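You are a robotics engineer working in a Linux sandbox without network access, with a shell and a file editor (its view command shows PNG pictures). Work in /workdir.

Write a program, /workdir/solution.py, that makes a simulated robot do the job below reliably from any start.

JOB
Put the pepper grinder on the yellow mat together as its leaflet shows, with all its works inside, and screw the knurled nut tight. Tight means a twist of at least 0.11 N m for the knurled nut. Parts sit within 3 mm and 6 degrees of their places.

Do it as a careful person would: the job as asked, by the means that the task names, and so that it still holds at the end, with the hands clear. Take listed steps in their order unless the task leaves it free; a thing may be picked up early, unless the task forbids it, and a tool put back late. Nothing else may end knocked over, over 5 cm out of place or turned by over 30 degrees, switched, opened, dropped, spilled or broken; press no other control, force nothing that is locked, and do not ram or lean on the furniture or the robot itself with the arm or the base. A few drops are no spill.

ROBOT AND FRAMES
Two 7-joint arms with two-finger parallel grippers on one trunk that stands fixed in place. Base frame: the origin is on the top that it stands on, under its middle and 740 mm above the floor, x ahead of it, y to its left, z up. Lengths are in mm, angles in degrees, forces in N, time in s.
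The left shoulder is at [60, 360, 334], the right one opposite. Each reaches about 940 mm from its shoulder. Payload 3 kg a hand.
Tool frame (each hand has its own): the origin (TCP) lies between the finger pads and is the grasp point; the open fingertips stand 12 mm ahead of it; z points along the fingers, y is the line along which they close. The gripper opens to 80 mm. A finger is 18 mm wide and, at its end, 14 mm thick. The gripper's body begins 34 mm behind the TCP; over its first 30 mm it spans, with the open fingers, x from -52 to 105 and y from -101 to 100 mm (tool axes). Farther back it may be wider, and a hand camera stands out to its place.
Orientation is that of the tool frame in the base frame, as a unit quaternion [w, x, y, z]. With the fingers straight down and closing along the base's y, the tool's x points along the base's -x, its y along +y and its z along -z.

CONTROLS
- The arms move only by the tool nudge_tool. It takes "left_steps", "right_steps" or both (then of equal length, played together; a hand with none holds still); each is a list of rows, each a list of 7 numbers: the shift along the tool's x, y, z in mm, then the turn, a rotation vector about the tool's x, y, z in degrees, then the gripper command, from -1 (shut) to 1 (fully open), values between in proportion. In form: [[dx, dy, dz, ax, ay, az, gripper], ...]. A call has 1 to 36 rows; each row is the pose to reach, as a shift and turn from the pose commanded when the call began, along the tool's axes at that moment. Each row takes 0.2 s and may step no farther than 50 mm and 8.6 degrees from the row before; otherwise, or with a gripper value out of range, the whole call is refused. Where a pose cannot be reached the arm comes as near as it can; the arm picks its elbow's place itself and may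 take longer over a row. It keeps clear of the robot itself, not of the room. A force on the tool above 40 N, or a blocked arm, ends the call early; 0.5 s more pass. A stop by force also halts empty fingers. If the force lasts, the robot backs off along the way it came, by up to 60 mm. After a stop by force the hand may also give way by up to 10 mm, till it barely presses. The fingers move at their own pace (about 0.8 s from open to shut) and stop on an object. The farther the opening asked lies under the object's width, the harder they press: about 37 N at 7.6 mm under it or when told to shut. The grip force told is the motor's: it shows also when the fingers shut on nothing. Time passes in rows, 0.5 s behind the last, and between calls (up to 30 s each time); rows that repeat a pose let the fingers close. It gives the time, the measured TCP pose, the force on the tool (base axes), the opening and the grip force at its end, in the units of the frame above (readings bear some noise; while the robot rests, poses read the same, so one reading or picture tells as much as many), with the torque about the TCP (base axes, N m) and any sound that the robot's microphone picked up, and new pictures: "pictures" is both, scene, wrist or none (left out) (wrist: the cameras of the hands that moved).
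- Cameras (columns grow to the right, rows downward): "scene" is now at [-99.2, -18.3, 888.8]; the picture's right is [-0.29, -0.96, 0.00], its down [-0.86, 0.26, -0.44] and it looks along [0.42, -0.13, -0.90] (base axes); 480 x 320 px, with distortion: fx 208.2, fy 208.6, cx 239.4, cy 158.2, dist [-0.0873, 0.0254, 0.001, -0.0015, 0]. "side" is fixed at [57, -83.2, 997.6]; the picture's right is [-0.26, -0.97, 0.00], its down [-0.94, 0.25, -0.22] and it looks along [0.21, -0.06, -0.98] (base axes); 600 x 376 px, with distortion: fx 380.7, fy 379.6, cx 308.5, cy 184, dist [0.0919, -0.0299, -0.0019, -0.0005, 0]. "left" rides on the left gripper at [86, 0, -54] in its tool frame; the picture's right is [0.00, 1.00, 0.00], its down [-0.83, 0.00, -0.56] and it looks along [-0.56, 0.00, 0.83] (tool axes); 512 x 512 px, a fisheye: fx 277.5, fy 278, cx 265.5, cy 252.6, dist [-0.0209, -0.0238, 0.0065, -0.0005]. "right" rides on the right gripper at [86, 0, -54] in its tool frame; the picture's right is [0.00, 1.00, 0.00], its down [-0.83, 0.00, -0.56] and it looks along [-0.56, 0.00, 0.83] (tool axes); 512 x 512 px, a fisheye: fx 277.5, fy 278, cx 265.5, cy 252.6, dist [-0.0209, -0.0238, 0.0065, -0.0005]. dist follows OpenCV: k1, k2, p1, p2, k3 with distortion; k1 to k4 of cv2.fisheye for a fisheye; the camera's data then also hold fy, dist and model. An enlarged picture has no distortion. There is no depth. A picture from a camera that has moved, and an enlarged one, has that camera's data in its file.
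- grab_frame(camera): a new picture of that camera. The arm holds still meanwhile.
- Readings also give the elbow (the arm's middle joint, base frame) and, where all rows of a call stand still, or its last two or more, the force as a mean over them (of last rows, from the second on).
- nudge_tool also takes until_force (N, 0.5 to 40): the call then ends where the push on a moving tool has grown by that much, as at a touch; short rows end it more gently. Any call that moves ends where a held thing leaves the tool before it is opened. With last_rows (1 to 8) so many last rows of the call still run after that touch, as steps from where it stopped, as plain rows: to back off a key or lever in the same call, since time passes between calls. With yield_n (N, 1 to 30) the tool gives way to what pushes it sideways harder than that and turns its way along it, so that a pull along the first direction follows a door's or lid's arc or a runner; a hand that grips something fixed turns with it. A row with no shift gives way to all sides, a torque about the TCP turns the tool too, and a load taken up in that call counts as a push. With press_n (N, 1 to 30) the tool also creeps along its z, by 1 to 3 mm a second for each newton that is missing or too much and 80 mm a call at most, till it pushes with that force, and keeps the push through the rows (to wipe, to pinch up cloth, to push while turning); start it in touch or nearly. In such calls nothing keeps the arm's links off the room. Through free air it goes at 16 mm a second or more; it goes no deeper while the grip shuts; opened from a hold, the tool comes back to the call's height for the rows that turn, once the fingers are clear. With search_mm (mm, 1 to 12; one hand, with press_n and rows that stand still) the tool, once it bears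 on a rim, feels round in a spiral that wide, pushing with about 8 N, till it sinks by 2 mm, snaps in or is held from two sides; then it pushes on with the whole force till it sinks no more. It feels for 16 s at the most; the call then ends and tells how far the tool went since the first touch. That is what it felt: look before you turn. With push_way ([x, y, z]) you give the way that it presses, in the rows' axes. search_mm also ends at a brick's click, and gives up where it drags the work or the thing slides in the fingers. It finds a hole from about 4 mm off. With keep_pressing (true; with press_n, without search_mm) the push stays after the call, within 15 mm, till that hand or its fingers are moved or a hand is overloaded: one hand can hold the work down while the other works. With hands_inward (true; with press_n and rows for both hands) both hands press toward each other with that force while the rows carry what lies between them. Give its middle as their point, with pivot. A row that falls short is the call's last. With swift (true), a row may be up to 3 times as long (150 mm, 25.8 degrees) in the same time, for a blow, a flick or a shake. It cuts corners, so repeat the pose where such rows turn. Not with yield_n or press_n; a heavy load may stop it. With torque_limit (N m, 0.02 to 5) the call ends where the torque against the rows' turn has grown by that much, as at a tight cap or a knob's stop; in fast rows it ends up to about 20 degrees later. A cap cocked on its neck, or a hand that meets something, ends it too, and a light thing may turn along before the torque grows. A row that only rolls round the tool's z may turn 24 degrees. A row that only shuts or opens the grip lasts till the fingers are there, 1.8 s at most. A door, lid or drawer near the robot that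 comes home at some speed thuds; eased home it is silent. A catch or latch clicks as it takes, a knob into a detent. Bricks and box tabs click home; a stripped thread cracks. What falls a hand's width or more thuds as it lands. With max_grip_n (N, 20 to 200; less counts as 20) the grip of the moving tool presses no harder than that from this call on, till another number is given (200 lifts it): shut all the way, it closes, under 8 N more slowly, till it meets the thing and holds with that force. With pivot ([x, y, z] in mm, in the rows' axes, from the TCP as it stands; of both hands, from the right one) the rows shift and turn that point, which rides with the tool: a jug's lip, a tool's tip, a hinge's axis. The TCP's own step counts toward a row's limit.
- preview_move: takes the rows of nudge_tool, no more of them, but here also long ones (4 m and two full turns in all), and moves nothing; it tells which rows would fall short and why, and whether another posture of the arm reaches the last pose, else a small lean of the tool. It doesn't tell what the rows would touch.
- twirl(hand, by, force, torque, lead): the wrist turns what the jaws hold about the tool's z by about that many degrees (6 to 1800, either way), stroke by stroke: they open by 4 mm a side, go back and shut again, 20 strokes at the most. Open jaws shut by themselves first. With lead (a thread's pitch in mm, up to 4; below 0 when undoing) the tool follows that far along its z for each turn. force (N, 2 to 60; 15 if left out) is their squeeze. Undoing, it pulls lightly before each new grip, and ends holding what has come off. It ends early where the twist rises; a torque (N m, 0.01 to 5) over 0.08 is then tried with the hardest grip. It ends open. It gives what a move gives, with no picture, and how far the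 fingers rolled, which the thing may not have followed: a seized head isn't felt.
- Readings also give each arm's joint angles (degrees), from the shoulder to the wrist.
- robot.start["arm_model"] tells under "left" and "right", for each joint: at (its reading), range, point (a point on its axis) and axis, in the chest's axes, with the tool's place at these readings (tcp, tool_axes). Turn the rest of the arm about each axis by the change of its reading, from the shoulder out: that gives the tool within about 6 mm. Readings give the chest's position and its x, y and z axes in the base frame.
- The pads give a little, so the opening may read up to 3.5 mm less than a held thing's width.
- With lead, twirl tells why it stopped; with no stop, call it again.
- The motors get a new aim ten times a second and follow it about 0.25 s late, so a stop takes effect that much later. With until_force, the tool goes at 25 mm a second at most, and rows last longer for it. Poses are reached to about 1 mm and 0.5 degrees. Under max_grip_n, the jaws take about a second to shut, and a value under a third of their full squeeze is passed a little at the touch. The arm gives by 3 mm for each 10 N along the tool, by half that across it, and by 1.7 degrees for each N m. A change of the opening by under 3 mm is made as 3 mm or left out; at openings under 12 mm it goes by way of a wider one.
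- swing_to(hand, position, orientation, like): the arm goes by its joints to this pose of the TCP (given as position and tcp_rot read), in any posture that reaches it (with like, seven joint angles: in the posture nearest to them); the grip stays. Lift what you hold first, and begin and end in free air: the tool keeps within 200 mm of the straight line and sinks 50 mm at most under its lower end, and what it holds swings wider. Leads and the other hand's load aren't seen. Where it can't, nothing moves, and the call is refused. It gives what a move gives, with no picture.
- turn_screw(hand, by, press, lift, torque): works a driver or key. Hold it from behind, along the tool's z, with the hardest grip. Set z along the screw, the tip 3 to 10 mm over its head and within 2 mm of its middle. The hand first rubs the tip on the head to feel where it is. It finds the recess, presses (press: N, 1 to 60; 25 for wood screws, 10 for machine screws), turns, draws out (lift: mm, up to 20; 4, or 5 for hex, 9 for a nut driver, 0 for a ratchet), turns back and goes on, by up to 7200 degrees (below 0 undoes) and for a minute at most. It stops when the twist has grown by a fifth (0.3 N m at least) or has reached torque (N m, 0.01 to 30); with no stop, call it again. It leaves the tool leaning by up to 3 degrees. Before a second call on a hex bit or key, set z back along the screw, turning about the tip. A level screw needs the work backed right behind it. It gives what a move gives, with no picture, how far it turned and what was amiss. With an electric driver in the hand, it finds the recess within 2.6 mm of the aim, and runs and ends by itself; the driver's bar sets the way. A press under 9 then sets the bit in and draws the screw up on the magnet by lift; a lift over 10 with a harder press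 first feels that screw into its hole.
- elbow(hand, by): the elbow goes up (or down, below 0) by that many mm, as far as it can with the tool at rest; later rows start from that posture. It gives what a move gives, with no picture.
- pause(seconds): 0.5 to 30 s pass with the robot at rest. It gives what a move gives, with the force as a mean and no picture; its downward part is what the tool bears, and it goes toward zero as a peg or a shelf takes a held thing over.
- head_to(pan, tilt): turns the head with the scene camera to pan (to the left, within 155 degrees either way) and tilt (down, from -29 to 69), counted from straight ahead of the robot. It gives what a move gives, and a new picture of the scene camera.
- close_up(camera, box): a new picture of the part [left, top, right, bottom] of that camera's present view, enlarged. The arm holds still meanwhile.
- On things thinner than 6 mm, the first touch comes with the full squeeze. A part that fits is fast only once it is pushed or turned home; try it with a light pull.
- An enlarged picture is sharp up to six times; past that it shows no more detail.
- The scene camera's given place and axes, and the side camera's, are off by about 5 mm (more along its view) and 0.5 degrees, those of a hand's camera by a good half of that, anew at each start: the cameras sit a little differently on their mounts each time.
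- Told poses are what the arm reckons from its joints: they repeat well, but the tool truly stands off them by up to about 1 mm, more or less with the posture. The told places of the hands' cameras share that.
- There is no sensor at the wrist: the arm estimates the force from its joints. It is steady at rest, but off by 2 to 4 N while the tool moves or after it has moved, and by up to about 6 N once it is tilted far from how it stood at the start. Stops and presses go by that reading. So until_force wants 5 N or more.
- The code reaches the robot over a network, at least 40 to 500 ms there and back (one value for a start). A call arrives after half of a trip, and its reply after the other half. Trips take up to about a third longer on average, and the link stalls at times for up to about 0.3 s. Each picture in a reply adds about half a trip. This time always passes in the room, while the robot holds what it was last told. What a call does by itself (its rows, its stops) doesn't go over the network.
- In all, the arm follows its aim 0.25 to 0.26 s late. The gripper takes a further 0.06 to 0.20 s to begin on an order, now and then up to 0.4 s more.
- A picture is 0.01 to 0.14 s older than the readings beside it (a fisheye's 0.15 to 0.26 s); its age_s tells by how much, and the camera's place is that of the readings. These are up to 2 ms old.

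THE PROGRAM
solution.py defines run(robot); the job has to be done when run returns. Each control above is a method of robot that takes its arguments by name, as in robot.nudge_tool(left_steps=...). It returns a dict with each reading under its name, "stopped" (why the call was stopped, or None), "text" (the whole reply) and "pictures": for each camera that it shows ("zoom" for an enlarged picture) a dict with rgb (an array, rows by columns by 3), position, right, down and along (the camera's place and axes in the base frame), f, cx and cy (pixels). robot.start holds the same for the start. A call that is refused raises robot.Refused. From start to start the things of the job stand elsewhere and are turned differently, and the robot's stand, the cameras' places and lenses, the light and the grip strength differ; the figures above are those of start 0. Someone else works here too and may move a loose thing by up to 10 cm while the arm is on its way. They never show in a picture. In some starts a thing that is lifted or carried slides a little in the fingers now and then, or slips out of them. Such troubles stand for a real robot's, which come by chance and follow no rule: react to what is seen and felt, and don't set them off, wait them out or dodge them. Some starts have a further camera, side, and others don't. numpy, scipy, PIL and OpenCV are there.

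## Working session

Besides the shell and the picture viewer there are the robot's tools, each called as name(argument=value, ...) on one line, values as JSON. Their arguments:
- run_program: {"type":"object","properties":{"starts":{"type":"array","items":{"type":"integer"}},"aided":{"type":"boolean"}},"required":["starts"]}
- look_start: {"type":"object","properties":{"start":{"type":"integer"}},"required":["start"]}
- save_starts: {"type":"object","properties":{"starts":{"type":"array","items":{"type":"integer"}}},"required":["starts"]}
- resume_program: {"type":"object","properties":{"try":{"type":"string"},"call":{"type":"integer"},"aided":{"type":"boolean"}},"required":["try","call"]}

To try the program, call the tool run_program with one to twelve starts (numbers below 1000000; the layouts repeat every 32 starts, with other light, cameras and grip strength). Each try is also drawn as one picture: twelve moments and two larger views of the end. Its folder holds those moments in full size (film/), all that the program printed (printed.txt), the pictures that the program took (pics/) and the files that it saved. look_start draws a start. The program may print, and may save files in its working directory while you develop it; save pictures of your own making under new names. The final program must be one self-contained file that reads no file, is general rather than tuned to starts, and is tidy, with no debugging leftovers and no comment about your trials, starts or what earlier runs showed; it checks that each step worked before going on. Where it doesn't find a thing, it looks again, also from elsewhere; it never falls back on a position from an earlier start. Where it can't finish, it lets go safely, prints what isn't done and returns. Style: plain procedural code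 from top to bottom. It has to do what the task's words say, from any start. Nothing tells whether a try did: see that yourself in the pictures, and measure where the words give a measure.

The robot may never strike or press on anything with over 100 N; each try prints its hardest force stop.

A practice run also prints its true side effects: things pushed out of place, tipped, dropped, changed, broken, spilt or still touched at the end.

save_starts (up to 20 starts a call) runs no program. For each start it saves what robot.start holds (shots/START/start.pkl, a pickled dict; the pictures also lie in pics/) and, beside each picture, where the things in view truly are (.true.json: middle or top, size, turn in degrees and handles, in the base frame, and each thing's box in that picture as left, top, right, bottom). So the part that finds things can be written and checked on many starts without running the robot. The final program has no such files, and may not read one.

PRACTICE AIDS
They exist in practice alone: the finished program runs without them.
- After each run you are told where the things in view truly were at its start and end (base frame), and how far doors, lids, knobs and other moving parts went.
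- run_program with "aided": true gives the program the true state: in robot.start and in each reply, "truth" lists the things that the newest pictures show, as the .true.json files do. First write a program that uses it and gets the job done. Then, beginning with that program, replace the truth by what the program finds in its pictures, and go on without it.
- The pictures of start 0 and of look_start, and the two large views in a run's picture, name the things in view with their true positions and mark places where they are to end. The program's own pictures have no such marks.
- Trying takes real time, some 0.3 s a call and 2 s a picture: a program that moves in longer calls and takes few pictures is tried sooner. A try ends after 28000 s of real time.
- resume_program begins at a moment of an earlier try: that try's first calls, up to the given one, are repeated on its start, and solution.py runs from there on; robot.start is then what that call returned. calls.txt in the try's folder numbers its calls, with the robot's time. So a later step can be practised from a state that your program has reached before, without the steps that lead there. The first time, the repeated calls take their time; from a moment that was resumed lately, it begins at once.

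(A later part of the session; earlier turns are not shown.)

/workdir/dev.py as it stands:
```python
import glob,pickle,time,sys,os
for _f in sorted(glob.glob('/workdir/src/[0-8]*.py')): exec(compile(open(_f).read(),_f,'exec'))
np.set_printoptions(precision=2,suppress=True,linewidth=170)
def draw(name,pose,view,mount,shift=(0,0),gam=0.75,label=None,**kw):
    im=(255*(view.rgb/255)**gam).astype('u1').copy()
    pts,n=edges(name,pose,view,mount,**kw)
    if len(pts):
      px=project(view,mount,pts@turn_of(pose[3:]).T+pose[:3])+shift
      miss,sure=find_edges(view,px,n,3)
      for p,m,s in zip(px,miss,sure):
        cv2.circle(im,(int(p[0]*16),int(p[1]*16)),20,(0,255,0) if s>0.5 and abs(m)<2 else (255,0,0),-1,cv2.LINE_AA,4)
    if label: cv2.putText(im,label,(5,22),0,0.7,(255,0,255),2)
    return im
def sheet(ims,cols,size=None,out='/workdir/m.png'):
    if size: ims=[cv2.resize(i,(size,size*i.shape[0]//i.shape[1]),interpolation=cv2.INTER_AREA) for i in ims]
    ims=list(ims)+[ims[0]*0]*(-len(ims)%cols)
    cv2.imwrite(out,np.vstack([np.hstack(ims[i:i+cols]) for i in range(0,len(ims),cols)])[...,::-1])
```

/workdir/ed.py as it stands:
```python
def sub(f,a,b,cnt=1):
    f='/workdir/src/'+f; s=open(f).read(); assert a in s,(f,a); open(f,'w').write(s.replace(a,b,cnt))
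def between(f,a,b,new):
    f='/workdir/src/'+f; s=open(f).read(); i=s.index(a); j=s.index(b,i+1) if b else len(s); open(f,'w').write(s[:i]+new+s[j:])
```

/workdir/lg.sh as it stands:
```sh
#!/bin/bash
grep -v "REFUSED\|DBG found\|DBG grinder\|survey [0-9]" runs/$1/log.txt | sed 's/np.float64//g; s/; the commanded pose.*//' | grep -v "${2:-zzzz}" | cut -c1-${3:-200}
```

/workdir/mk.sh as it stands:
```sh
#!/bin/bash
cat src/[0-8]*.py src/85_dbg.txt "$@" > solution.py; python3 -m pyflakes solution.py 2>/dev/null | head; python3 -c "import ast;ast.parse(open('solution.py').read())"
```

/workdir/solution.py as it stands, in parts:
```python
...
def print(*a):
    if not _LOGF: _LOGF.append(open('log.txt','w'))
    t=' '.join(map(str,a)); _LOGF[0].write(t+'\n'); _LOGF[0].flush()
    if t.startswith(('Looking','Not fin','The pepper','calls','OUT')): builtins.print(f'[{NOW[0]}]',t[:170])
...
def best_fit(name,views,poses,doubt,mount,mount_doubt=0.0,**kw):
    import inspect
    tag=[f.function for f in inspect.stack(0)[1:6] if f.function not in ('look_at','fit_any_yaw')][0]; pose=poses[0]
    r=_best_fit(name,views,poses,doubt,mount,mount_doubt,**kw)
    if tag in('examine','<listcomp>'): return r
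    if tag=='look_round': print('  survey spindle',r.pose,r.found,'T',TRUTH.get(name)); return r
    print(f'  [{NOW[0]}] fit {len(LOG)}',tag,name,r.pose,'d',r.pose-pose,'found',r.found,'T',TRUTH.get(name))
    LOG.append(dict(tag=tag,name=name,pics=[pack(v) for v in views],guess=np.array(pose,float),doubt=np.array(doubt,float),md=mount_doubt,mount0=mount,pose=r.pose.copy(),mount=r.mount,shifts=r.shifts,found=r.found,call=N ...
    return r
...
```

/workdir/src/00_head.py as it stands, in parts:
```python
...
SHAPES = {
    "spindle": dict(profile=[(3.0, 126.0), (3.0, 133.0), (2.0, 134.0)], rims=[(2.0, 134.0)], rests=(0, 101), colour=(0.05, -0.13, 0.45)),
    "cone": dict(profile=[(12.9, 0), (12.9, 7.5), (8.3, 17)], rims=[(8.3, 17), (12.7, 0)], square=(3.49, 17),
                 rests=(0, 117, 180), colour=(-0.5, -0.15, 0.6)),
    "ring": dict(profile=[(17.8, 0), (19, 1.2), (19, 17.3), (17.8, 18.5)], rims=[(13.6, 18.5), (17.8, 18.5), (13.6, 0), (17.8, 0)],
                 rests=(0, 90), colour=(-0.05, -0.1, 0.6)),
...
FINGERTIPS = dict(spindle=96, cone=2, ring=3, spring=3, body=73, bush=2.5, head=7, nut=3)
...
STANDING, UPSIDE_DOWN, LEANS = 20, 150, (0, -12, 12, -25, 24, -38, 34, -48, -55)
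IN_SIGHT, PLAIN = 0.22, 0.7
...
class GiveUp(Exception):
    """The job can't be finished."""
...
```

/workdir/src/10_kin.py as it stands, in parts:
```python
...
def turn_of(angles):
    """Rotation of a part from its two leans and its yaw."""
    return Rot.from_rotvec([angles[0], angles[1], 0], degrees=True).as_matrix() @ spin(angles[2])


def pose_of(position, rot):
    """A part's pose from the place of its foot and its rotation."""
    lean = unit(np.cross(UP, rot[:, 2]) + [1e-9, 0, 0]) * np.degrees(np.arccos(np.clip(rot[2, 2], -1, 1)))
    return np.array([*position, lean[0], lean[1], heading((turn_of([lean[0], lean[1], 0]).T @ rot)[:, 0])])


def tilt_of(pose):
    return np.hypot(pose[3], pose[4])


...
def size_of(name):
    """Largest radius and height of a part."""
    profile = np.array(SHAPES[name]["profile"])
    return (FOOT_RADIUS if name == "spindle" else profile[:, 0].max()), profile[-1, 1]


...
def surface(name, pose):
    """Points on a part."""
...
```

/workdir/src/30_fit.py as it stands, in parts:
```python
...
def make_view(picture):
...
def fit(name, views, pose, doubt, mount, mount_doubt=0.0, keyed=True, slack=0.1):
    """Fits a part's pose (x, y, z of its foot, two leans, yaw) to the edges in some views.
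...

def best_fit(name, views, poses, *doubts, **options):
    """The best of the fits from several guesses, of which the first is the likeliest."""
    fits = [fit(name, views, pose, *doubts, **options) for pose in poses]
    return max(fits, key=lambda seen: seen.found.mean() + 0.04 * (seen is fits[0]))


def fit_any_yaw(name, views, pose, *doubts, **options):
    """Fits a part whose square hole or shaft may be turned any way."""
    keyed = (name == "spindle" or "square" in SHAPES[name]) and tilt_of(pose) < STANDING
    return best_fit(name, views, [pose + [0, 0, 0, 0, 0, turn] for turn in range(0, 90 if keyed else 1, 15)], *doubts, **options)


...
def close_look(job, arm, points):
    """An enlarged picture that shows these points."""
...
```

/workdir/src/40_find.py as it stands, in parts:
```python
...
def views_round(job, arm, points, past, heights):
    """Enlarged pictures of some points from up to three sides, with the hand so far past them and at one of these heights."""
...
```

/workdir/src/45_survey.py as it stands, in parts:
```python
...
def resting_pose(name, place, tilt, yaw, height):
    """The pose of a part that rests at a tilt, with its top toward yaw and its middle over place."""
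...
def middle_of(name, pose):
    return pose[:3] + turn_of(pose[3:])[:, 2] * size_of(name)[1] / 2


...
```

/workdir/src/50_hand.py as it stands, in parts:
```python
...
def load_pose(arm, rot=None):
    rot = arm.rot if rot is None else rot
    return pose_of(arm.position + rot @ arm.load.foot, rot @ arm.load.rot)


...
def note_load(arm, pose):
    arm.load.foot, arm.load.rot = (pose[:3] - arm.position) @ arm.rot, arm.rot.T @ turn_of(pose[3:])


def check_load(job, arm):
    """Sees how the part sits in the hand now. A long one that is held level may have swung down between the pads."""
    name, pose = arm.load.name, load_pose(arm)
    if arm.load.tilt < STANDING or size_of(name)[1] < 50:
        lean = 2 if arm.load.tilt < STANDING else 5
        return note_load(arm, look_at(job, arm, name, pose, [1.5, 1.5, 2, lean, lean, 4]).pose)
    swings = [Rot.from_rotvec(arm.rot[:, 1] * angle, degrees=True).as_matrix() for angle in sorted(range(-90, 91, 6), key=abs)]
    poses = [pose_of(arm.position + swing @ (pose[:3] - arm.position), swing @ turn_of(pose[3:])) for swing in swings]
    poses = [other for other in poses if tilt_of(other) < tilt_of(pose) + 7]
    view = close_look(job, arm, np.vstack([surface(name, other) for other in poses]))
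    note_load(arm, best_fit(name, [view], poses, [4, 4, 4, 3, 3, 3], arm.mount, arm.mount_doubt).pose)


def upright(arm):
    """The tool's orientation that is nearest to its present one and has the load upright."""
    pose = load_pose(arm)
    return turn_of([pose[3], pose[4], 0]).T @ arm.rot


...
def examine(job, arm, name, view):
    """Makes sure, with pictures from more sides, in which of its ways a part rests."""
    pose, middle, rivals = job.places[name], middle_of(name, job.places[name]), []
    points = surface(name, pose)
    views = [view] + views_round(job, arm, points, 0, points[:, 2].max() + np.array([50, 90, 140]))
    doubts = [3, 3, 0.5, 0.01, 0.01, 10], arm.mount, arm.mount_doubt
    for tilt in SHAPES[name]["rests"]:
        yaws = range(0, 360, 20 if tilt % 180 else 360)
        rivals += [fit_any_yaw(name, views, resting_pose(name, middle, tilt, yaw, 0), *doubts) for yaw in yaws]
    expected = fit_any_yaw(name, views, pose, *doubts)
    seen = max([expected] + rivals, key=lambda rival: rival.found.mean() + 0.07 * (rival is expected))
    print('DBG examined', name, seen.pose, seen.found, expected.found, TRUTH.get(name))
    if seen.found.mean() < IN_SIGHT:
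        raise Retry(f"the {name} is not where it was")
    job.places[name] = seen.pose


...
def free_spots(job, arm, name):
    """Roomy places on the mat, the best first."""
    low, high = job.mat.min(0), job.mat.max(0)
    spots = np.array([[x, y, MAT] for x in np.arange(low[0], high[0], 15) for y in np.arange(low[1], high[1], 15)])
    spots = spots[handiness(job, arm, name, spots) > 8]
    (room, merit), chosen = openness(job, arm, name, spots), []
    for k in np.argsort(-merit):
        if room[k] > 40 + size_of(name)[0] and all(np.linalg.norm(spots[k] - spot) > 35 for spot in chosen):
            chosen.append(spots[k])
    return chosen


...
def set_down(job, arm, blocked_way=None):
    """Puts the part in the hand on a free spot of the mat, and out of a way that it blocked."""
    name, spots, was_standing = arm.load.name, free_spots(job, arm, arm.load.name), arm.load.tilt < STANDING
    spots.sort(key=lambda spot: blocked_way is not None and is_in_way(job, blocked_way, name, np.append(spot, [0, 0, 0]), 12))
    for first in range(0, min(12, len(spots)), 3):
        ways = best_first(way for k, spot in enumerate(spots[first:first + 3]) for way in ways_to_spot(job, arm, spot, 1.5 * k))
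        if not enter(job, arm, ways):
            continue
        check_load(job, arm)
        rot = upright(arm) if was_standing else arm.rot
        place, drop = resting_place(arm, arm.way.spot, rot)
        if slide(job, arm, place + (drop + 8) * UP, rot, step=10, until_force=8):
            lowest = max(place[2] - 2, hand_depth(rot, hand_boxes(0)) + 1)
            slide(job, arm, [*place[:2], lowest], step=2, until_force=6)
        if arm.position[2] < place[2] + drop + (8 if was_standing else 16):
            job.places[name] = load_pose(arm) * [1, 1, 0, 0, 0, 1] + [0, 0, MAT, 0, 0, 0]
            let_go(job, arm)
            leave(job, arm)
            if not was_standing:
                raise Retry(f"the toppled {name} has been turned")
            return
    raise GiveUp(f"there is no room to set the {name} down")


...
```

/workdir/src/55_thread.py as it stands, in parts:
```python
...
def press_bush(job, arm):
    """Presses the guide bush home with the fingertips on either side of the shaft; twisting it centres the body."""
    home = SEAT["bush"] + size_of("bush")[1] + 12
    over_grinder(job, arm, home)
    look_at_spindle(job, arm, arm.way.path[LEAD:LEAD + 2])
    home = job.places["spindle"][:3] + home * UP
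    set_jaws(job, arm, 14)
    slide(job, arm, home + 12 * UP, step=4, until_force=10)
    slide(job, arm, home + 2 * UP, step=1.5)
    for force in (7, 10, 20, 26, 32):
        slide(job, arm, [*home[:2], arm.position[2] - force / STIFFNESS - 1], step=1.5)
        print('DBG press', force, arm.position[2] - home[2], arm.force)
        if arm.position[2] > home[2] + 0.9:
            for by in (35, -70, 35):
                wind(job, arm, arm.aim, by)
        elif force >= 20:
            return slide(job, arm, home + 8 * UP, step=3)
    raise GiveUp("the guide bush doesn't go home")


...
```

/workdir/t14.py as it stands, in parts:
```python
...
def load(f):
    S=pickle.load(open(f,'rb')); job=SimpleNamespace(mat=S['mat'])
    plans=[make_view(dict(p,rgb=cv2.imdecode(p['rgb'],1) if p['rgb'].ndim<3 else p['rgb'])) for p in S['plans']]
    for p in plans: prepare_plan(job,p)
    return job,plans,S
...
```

```bash
cd /workdir && for s in 3 5 6 10 12; do echo == $s; ./lg.sh 049_start$s zzz 170 | grep "!!\|>>\|DBG insert\|DBG press\|DBG twist\|nut depth\|none of" | grep -v "depth.*of.*XXX"; done
```

```text
== 3
  [46] >> nudge_tool ["stopped in row 5 (right hand): the force on the tool changed by as much as was asked
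  [72] !! truth moved cone [ 304. -127.    9.  -97.    0.] -> [ 396. -151.    9.  -91.    0.]
DBG insert (0, 0, 0) depth 45.61419765425707 of 45.299998622081816 [-1.8 -0.8 -0.4]
DBG insert (0, 0, 0) depth 46.27996694725353 of 46.499999385586705 [-0.2  0.5  1.6]
DBG insert (0, 0, 0) depth 47.50538078081274 of 47.49999950633695 [-0.5  0.1  0.8]
DBG insert (0, 0, 0) depth 121.36143288067876 of 121.19999867437394 [0.1 0.1 0.3]
DBG insert (0, 0, 0) depth 45.08144821556891 of 44.49999880405615 [0.2 1.7 1.3]
DBG press 7 2.78090337656144 [-2.6  2.5  8.8]
DBG press 10 -0.11909662343856553 [-3.1  0.7 19.7]
  [307] >> nudge_tool ['stopped in row 4 (right hand): the force on the tool passed its limit at 44 N (the readings are from after the stop)
DBG press 20 0.08090337656143731 [-0.6  1.5  2.7]
DBG insert (0, 0, 0) depth 41.971451706204974 of 42.299992565391705 [-0.5  1.2  1.2]
  [353] enter: none of 0
  [353] enter: none of 0
  [353] enter: none of 0
  [363] enter: none of 0
  [369] >> nudge_tool ["stopped in row 5 (right hand): the force on the tool changed by as much as was asked
  [413] >> nudge_tool ["stopped in row 6 (right hand): the force on the tool changed by as much as was asked
DBG nut depth 1.8851047280670343 [-1.3  0.6  2. ]
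DBG twist -0.069 14 tq,lag,F,z [ -0.06  -0.09   0.55 144.93] [0.09 0.08 0.62 0.25] 144.8 spindle [ 431. -317.   67.  -92.    0.]
DBG twist 0.124 14 tq,lag,F,z [  0.07   0.23  17.45 142.81] [0.12 0.09 0.51 0.03] 142.8 spindle [ 433. -317.   67.    5.    0.]
DBG twist 0.152 14 tq,lag,F,z [  0.12   0.22  17.16 142.81] [0.08 0.08 0.85 0.1 ] 142.8 spindle [ 432. -317.   67.   97.    0.]
DBG twist 0.115 14 tq,lag,F,z [  0.08   0.18  17.48 142.75] [0.09 0.07 0.66 0.08] 142.9 spindle [ 432. -316.   67. -170.    0.]
== 5
DBG insert (0, 0, 0) depth 50.119968479192735 of 50.29999972949028 [ 0.  -1.5  1.9]
DBG insert (0, 0, 0) depth 47.43051074752674 of 47.49999945002753 [0.9 0.8 0.5]
DBG insert (0, 0, 0) depth 102.36237718978296 of 102.49999851936334 [-1.2 -1.1  2.6]
DBG insert (0, 0, 0) depth 116.8230961261339 of 117.1999987972562 [-0.8 -0.1  1.5]
DBG insert (0, 0, 0) depth 44.599945903241775 of 44.49999866428777 [-1.7 -2.2  2.8]
DBG press 7 2.288225987395535 [-2.1 -2.4  8.5]
DBG press 10 0.38822598739552916 [-1.5 -0.5 13. ]
DBG press 20 -0.5117740126044623 [-4.1 -1.3 20.4]
DBG insert (0, 0, 0) depth 42.34734632929778 of 42.29999720531994 [-0.2 -0.8  0.6]
  [280] enter: none of 0
  [286] >> nudge_tool ["stopped in row 5 (right hand): the force on the tool changed by as much as was asked
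  [317] >> nudge_tool ['stopped in row 4 (right hand): the held thing left the tool
  [383] >> nudge_tool ["stopped in row 5 (right hand): the force on the tool changed by as much as was asked
DBG nut depth 2.282329407347561 [-0.8 -0.1  1.4]
DBG twist -0.049 14 tq,lag,F,z [ -0.05  -0.05  -0.13 144.87] [0.11 0.04 0.55 0.27] 144.9 spindle [ 453. -231.   67. -116.    0.]
DBG twist 0.074 14 tq,lag,F,z [  0.02   0.18  15.91 142.79] [0.06 0.07 1.   0.1 ] 142.7 spindle [ 455. -230.   67.  -11.    0.]
DBG twist 0.141 14 tq,lag,F,z [  0.1    0.22  17.75 142.9 ] [0.09 0.09 0.88 0.  ] 142.9 spindle [ 455. -231.   67.   84.    0.]
DBG twist 0.129 14 tq,lag,F,z [  0.1    0.19  18.58 142.86] [0.1  0.08 0.86 0.08] 142.7 spindle [ 454. -231.   67.  178.    0.]
== 6
  [50] enter: none of 0
  [50] enter: none of 0
  [50] enter: none of 0
DBG insert (0, 0, 0) depth 90.57343224907099 of 90.29999983159146 [1.2 0.  2.3]
DBG insert (0, 0, 0) depth 46.93359062815033 of 46.49999865866047 [ 0.4 -0.1  0.2]
  [117] enter: none of 0
  [117] enter: none of 0
  [117] enter: none of 0
DBG insert (0, 0, 0) depth 52.09827027256202 of 51.499999648262246 [0.9 1.  1. ]
DBG insert (0, 0, 0) depth 121.20222201339415 of 121.19999993943024 [1.5 1.4 0.2]
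DBG insert (0, 0, 0) depth 44.86365412722989 of 44.49999945635929 [0.7 0.6 1. ]
DBG press 7 0.49204620090525 [-0.1 -0.4  5.2]
DBG press 10 0.49204620090525 [-0.8 -2.5 13.4]
DBG press 20 0.5920462009052443 [-3.8 -1.9 23.8]
DBG insert (0, 0, 0) depth 41.79539873465225 of 42.29999882560847 [-0.5 -0.6  0.1]
  [262] enter: none of 0
  [262] enter: none of 0
  [262] enter: none of 0
  [272] enter: none of 0
  [322] >> nudge_tool ["stopped in row 5 (right hand): the force on the tool changed by as much as was asked
DBG nut depth 2.097583714261418 [-0.9  1.1  0.4]
DBG twist 0.004 14 tq,lag,F,z [  0.03  -0.05   0.23 144.8 ] [0.06 0.09 0.57 0.21] 144.6 spindle [ 437. -196.   67.   35.    0.]
DBG twist 0.193 14 tq,lag,F,z [  0.18   0.22  17.94 143.49] [0.06 0.08 0.58 0.1 ] 143.4 spindle [ 439. -196.   67.  160.    0.]
DBG twist 0.230 14 tq,lag,F,z [  0.23   0.24  17.94 143.36] [0.05 0.07 0.94 0.11] 143.2 spindle [ 439. -194.   67.  -86.    0.]
DBG twist 0.225 14 tq,lag,F,z [  0.21   0.25  18.13 143.42] [0.05 0.07 0.64 0.1 ] 143.4 spindle [ 438. -194.   67.   11.    0.]
== 10
  [76] >> swing_to ['heard: thud', 'stopped (right hand): the held thing left the tool
  [154] >> nudge_tool ['heard: thud', 'stopped in row 1 (right hand): the held thing left the tool
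DBG insert (0, 0, 0) depth 49.461447372448546 of 49.29999988330144 [ 0.9 -1.1 -1. ]
DBG insert (0, 0, 0) depth 47.17656928758632 of 47.499999930497495 [-1.  -0.8  0.7]
DBG insert (0, 0, 0) depth 90.56476954112101 of 90.49999946664029 [ 0.4 -2.5 -1.1]
DBG insert (0, 0, 0) depth 116.21806001271655 of 116.19999887105912 [ 0.1  0.6 -0.6]
DBG insert (0, 0, 0) depth 43.841792422182465 of 44.49999862892416 [-0.2  0.7  0.9]
DBG press 7 3.6845496421037467 [-3.4 -0.1  8.8]
DBG press 10 0.784549642103741 [-1.8 -4.7 11.9]
DBG press 20 0.6845496421037467 [-3.3 -6.2 20.2]
  [419] enter: none of 0
  [419] enter: none of 0
DBG insert (0, 0, 0) depth 42.45356193381569 of 42.29999902404664 [ 0.9 -0.8  1.3]
  [491] >> nudge_tool ["stopped in row 7 (right hand): the force on the tool changed by as much as was asked
DBG nut depth 1.5732706342662652 [ 0.7 -1.6 -0.1]
DBG twist -0.082 14 tq,lag,F,z [ -0.1   -0.04  -0.16 144.48] [0.04 0.07 0.55 0.15] 144.3 spindle [ 401. -117.   67.   66.    0.]
DBG twist 0.085 14 tq,lag,F,z [  0.02   0.21  18.83 143.38] [0.04 0.06 0.81 0.08] 143.4 spindle [ 402. -116.   67.  171.    0.]
  [604] !! truth moved cone [ 401. -117.   15.   81.    1.] -> [ 405. -115.   14.   65.    0.]
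DBG twist 0.131 14 tq,lag,F,z [  0.07   0.25  20.16 143.33] [0.08 0.06 0.96 0.07] 143.5 spindle [ 402. -114.   67.  -89.    0.]
DBG twist 0.124 14 tq,lag,F,z [  0.08   0.21  20.75 143.3 ] [0.05 0.06 0.54 0.  ] 143.3 spindle [ 402. -115.   67.   10.    0.]
== 12
  [46] >> nudge_tool ["stopped in row 5 (right hand): the force on the tool changed by as much as was asked
  [69] enter: none of 0
  [69] enter: none of 0
  [69] enter: none of 0
DBG insert (0, 0, 0) depth 48.36858435738564 of 48.29999935242843 [ 0.4 -0.1 -1.4]
DBG insert (0, 0, 0) depth 100.10065136190188 of 100.49999967573575 [-1.   2.   0.5]
DBG insert (0, 0, 0) depth 50.346633993941026 of 50.49999999590811 [-1.1 -0.1  0.4]
DBG insert (0, 0, 0) depth 128.60379647658954 of 128.19999938330403 [ 0.5 -0.1 -1.6]
DBG insert (0, 0, 0) depth 44.12040205355807 of 44.49999943478781 [ 0.8 -0.3 -0.2]
DBG press 7 -1.0157540362042852 [-0.3  0.1  2.9]
DBG press 10 -1.0157540362042852 [-1.3 -0.9 14.6]
DBG press 20 -1.1157540362042795 [-4.5  0.3 24.5]
  [261] >> nudge_tool ["stopped in row 19 (right hand): the force on the tool changed by as much as was asked
DBG insert (0, 0, 0) depth 40.22325693708878 of 42.299998499405945 [ 1.3  0.3 -0.6]
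  [301] enter: none of 0
  [307] >> nudge_tool ["stopped in row 5 (right hand): the force on the tool changed by as much as was asked
  [351] >> nudge_tool ["stopped in row 5 (right hand): the force on the tool changed by as much as was asked
DBG nut depth 0.7254991649385261 [ 0.5  0.4 -0.6]
DBG twist -0.018 14 tq,lag,F,z [  0.01  -0.08  -0.25 145.01] [0.04 0.03 0.71 0.32] 145.3 spindle [ 424. -236.   67.  -80.    0.]
DBG twist 0.163 14 tq,lag,F,z [  0.15   0.19  16.46 142.41] [0.09 0.09 0.71 0.03] 142.5 spindle [ 425. -235.   67.   31.    0.]
DBG twist 0.181 14 tq,lag,F,z [  0.17   0.21  16.43 142.45] [0.05 0.06 1.02 0.11] 142.4 spindle [ 425. -235.   67.  127.    0.]
DBG twist 0.182 14 tq,lag,F,z [  0.18   0.19  17.29 142.38] [0.09 0.06 0.71 0.1 ] 142.3 spindle [ 425. -236.   67. -139.    0.]
```

```bash
cd /workdir && cat > t24.py <<'E'
from dev import *
ims=[]
def test(run,i,show=False):
    l=pickle.load(open(f'runs/{run}/log.pkl','rb'))[i] if isinstance(i,int) else i
    v=[make_view(p) for p in l['pics']]; n=l['name']; d=[1.5,1.5,2,2,2,4],l['mount0'],l['md']; t0=time.time()
    fits=[fit_any_yaw(n,v,l['guess']-[0,0,s,0,0,0],*d) for s in np.arange(0,size_of(n)[1]-FINGERTIPS[n]+3,5)]
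    b=max(fits,key=lambda f:f.found[0])
    print(run,n,[round(float(f.found[0]),2) for f in fits],'z err %.1f'%(middle_of(n,b.pose)[2]-l['truth'][2]),'%.1fs'%(time.time()-t0))
    if show: ims.extend(draw(n,r.pose,v[0],r.mount,r.shifts[0]) for r in (fits[0],b))
for i in (1,2,4,5): test('049_start11',i,True)
sheet(ims,4,400)
for f in sorted(glob.glob('runs/03[3-9]*/log.pkl')+glob.glob('runs/0[4-9]*/log.pkl')):
    for l in pickle.load(open(f,'rb')):
        if l['tag']=='check_load' and l['found'][0]<0.5 and l['truth'] is not None and tilt_of(l['guess'])<20 and l['truth'][4]<20 and '049_start11' not in f: test(f[5:-8],l)
E
python3 t24.py
```

```text
049_start11 spindle [0.27, 0.35, 0.4, 0.71, 0.72, 0.74, 0.57, 0.53, 0.39] z err 2.3 7.8s
049_start11 spindle [0.24, 0.28, 0.45, 0.53, 0.71, 0.72, 0.64, 0.44, 0.36] z err 1.1 7.3s
049_start11 spindle [0.25, 0.22, 0.24, 0.29, 0.45, 0.38, 0.46, 0.54, 0.51] z err -3.7 7.3s
049_start11 spindle [0.28, 0.25, 0.24, 0.31, 0.47, 0.44, 0.49, 0.52, 0.55] z err -8.1 7.2s
033_start0 cone [0.34, 0.34, 0.29, 0.19] z err -0.6 1.0s
033_start1 cone [0.44, 0.31, 0.31, 0.2] z err 0.4 0.9s
033_start4 nut [0.67, 0.66, 0.14, 0.16] z err -0.5 0.1s
037_start0 cone [0.38, 0.4, 0.28, 0.15] z err -2.7 1.0s
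037_start1 cone [0.46, 0.31, 0.3, 0.27] z err 0.6 1.0s
037_start13 cone [0.47, 0.38, 0.33, 0.22] z err 1.1 1.0s
037_start15 cone [0.34, 0.35, 0.35, 0.21] z err -2.4 0.9s
037_start15 nut [0.65, 0.64, 0.18, 0.13] z err -1.2 0.1s
039_start13 cone [0.48, 0.37, 0.27, 0.21] z err 1.1 0.9s
039_start2 nut [0.7, 0.68, 0.2, 0.13] z err -0.9 0.1s
039_start8 nut [0.48, 0.18, 0.23, 0.19] z err -1.1 0.1s
040_start0 cone [0.39, 0.44, 0.28, 0.16] z err -2.4 1.0s
041_start14 nut [0.53, 0.47, 0.11, 0.2] z err -1.1 0.3s
041_start7 bush [0.49, 0.48, 0.2] z err 0.3 0.3s
041_start7 ring [0.41, 0.37, 0.22, 0.18] z err 0.2 0.4s
042_start0 body [0.2, 0.9, 0.28, 0.2] z err -1.1 0.1s
049_start10 cone [0.48, 0.45, 0.29, 0.22] z err -0.5 0.9s
049_start6 cone [0.45, 0.35, 0.31, 0.2] z err 0.7 1.1s
```

View /workdir/m.png

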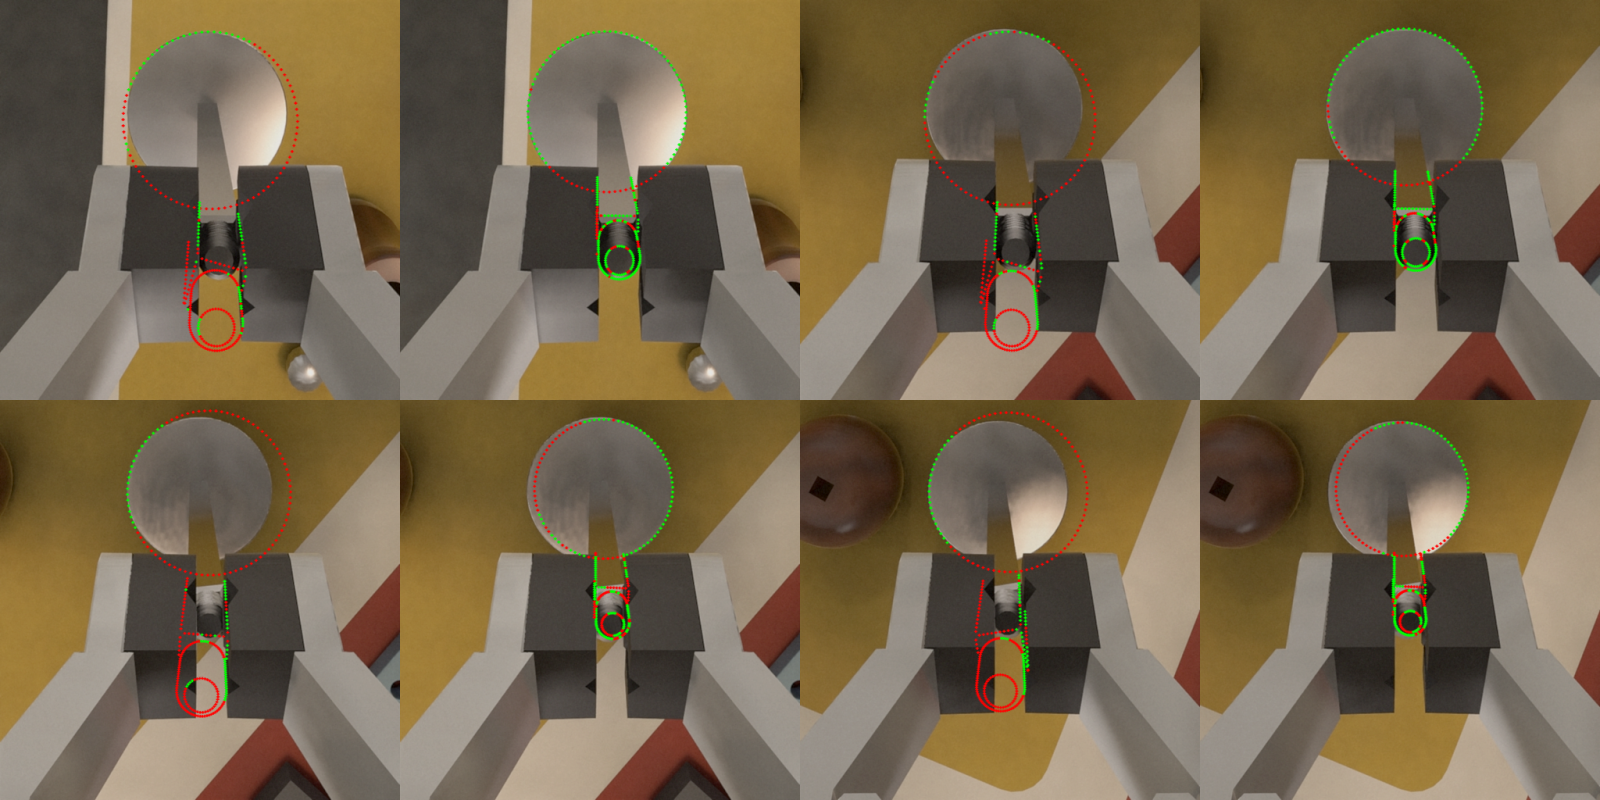

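```bash
cd /workdir && python3 - <<'E'
from ed import *
between('30_fit.py','def best_fit(','def fit_any_yaw','''def best_of(fits, lead):
    """The fit that finds most edges; the first one, being the likeliest, has a lead over the others."""
    return max(fits, key=lambda seen: seen.found.mean() + lead * (seen is fits[0]))


def best_fit(name, views, poses, *doubts, **options):
    return best_of([fit(name, views, pose, *doubts, **options) for pose in poses], 0.04)


''')
between('50_hand.py','def check_load(','def upright(','''def slid_load(job, arm):
    """Fits the load to a new picture; where that fits poorly, it may have slid down between the pads."""
    name, pose, lean = arm.load.name, load_pose(arm), 2 if arm.load.tilt < STANDING else 5
    views, doubts = [close_look(job, arm, surface(name, pose))], ([1.5, 1.5, 2, lean, lean, 4], arm.mount, arm.mount_doubt)
    fits = [fit_any_yaw(name, views, pose, *doubts)]
    if fits[0].found[0] < PLAIN:
        slides = np.arange(5, size_of(name)[1] - FINGERTIPS[name], 4)
        fits += [fit_any_yaw(name, views, pose - [0, 0, by, 0, 0, 0], *doubts) for by in slides]
    return best_of(fits, 0.12)


def swung_load(job, arm):
    """Fits a long load that is held level to a new picture; it may have swung down between the pads."""
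    name, pose = arm.load.name, load_pose(arm)
    swings = [Rot.from_rotvec(arm.rot[:, 1] * angle, degrees=True).as_matrix() for angle in sorted(range(-90, 91, 6), key=abs)]
    poses = [pose_of(arm.position + swing @ (pose[:3] - arm.position), swing @ turn_of(pose[3:])) for swing in swings]
    poses = [other for other in poses if tilt_of(other) < tilt_of(pose) + 7]
    view = close_look(job, arm, np.vstack([surface(name, other) for other in poses]))
    return best_fit(name, [view], poses, [4, 4, 4, 3, 3, 3], arm.mount, arm.mount_doubt)


def check_load(job, arm):
    """Sees how the part sits in the hand now."""
    may_swing = arm.load.tilt > STANDING and size_of(arm.load.name)[1] > 50
    note_load(arm, (swung_load if may_swing else slid_load)(job, arm).pose)


''')
between('50_hand.py','    pose, middle, rivals = job','    if seen.found.mean() < IN_SIGHT','''    pose, points = job.places[name], surface(name, job.places[name])
    views = [view] + views_round(job, arm, points, 0, points[:, 2].max() + np.array([50, 90, 140]))
    rests = [(tilt, yaw) for tilt in SHAPES[name]["rests"] for yaw in range(0, 360, 20 if tilt % 180 else 360)]
    poses = [pose] + [resting_pose(name, middle_of(name, pose), tilt, yaw, 0) for tilt, yaw in rests]
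    seen = best_of([fit_any_yaw(name, views, guess, [3, 3, 0.5, 0.01, 0.01, 10], arm.mount, arm.mount_doubt) for guess in poses], 0.07)
    print('DBG examined', name, seen.pose, seen.found, TRUTH.get(name))
''')
sub('50_hand.py','''    """Puts the part in the hand on a free spot of the mat, and out of a way that it blocked."""
''','''    """Puts the part in the hand on a free spot of the mat, and out of a way that it blocked.

    A load that touches down too high on two spots hangs lower than it seems.
    """
''')
sub('50_hand.py','''    for first in range(0, min(12, len(spots)), 3):
''','''    touched_before = False
    for first in range(0, min(12, len(spots)), 3):
''')
sub('50_hand.py','''        if arm.position[2] < place[2] + drop + (8 if was_standing else 16):''','''        if touched_before or arm.position[2] < place[2] + drop + 12:''')
sub('50_hand.py','''            return
    raise GiveUp(f"there is no room''','''            return
        touched_before = True
    raise GiveUp(f"there is no room''')
sub('55_thread.py','        elif force >= 20:','        elif max(force, arm.force[2]) > 17:')
sub('85_dbg.txt',"if f.function not in ('look_at','fit_any_yaw')][0]","if f.function not in ('look_at','fit_any_yaw','slid_load','swung_load')][0]")
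E
./mk.sh; sed -n '/^def set_down/,/^def let_go/p' src/50_hand.py
```

```text
def set_down(job, arm, blocked_way=None):
    """Puts the part in the hand on a free spot of the mat, and out of a way that it blocked.

    A load that touches down too high on two spots hangs lower than it seems.
    """
    name, spots, was_standing = arm.load.name, free_spots(job, arm, arm.load.name), arm.load.tilt < STANDING
    spots.sort(key=lambda spot: blocked_way is not None and is_in_way(job, blocked_way, name, np.append(spot, [0, 0, 0]), 12))
    touched_before = False
    for first in range(0, min(12, len(spots)), 3):
        ways = best_first(way for k, spot in enumerate(spots[first:first + 3]) for way in ways_to_spot(job, arm, spot, 1.5 * k))
        if not enter(job, arm, ways):
            continue
        check_load(job, arm)
        rot = upright(arm) if was_standing else arm.rot
        place, drop = resting_place(arm, arm.way.spot, rot)
        if slide(job, arm, place + (drop + 8) * UP, rot, step=10, until_force=8):
            lowest = max(place[2] - 2, hand_depth(rot, hand_boxes(0)) + 1)
            slide(job, arm, [*place[:2], lowest], step=2, until_force=6)
        if touched_before or arm.position[2] < place[2] + drop + 12:
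            job.places[name] = load_pose(arm) * [1, 1, 0, 0, 0, 1] + [0, 0, MAT, 0, 0, 0]
            let_go(job, arm)
            leave(job, arm)
            if not was_standing:
                raise Retry(f"the toppled {name} has been turned")
            return
        touched_before = True
    raise GiveUp(f"there is no room to set the {name} down")


def let_go(job, arm):
```

```bash
cd /workdir && python3 - <<'E'
from ed import *
sub('50_hand.py','if room[k] > 40 + size_of(name)[0] and','if room[k] > 32 + size_of(name)[0] and')
E
./mk.sh
```

```text
(no output)
```

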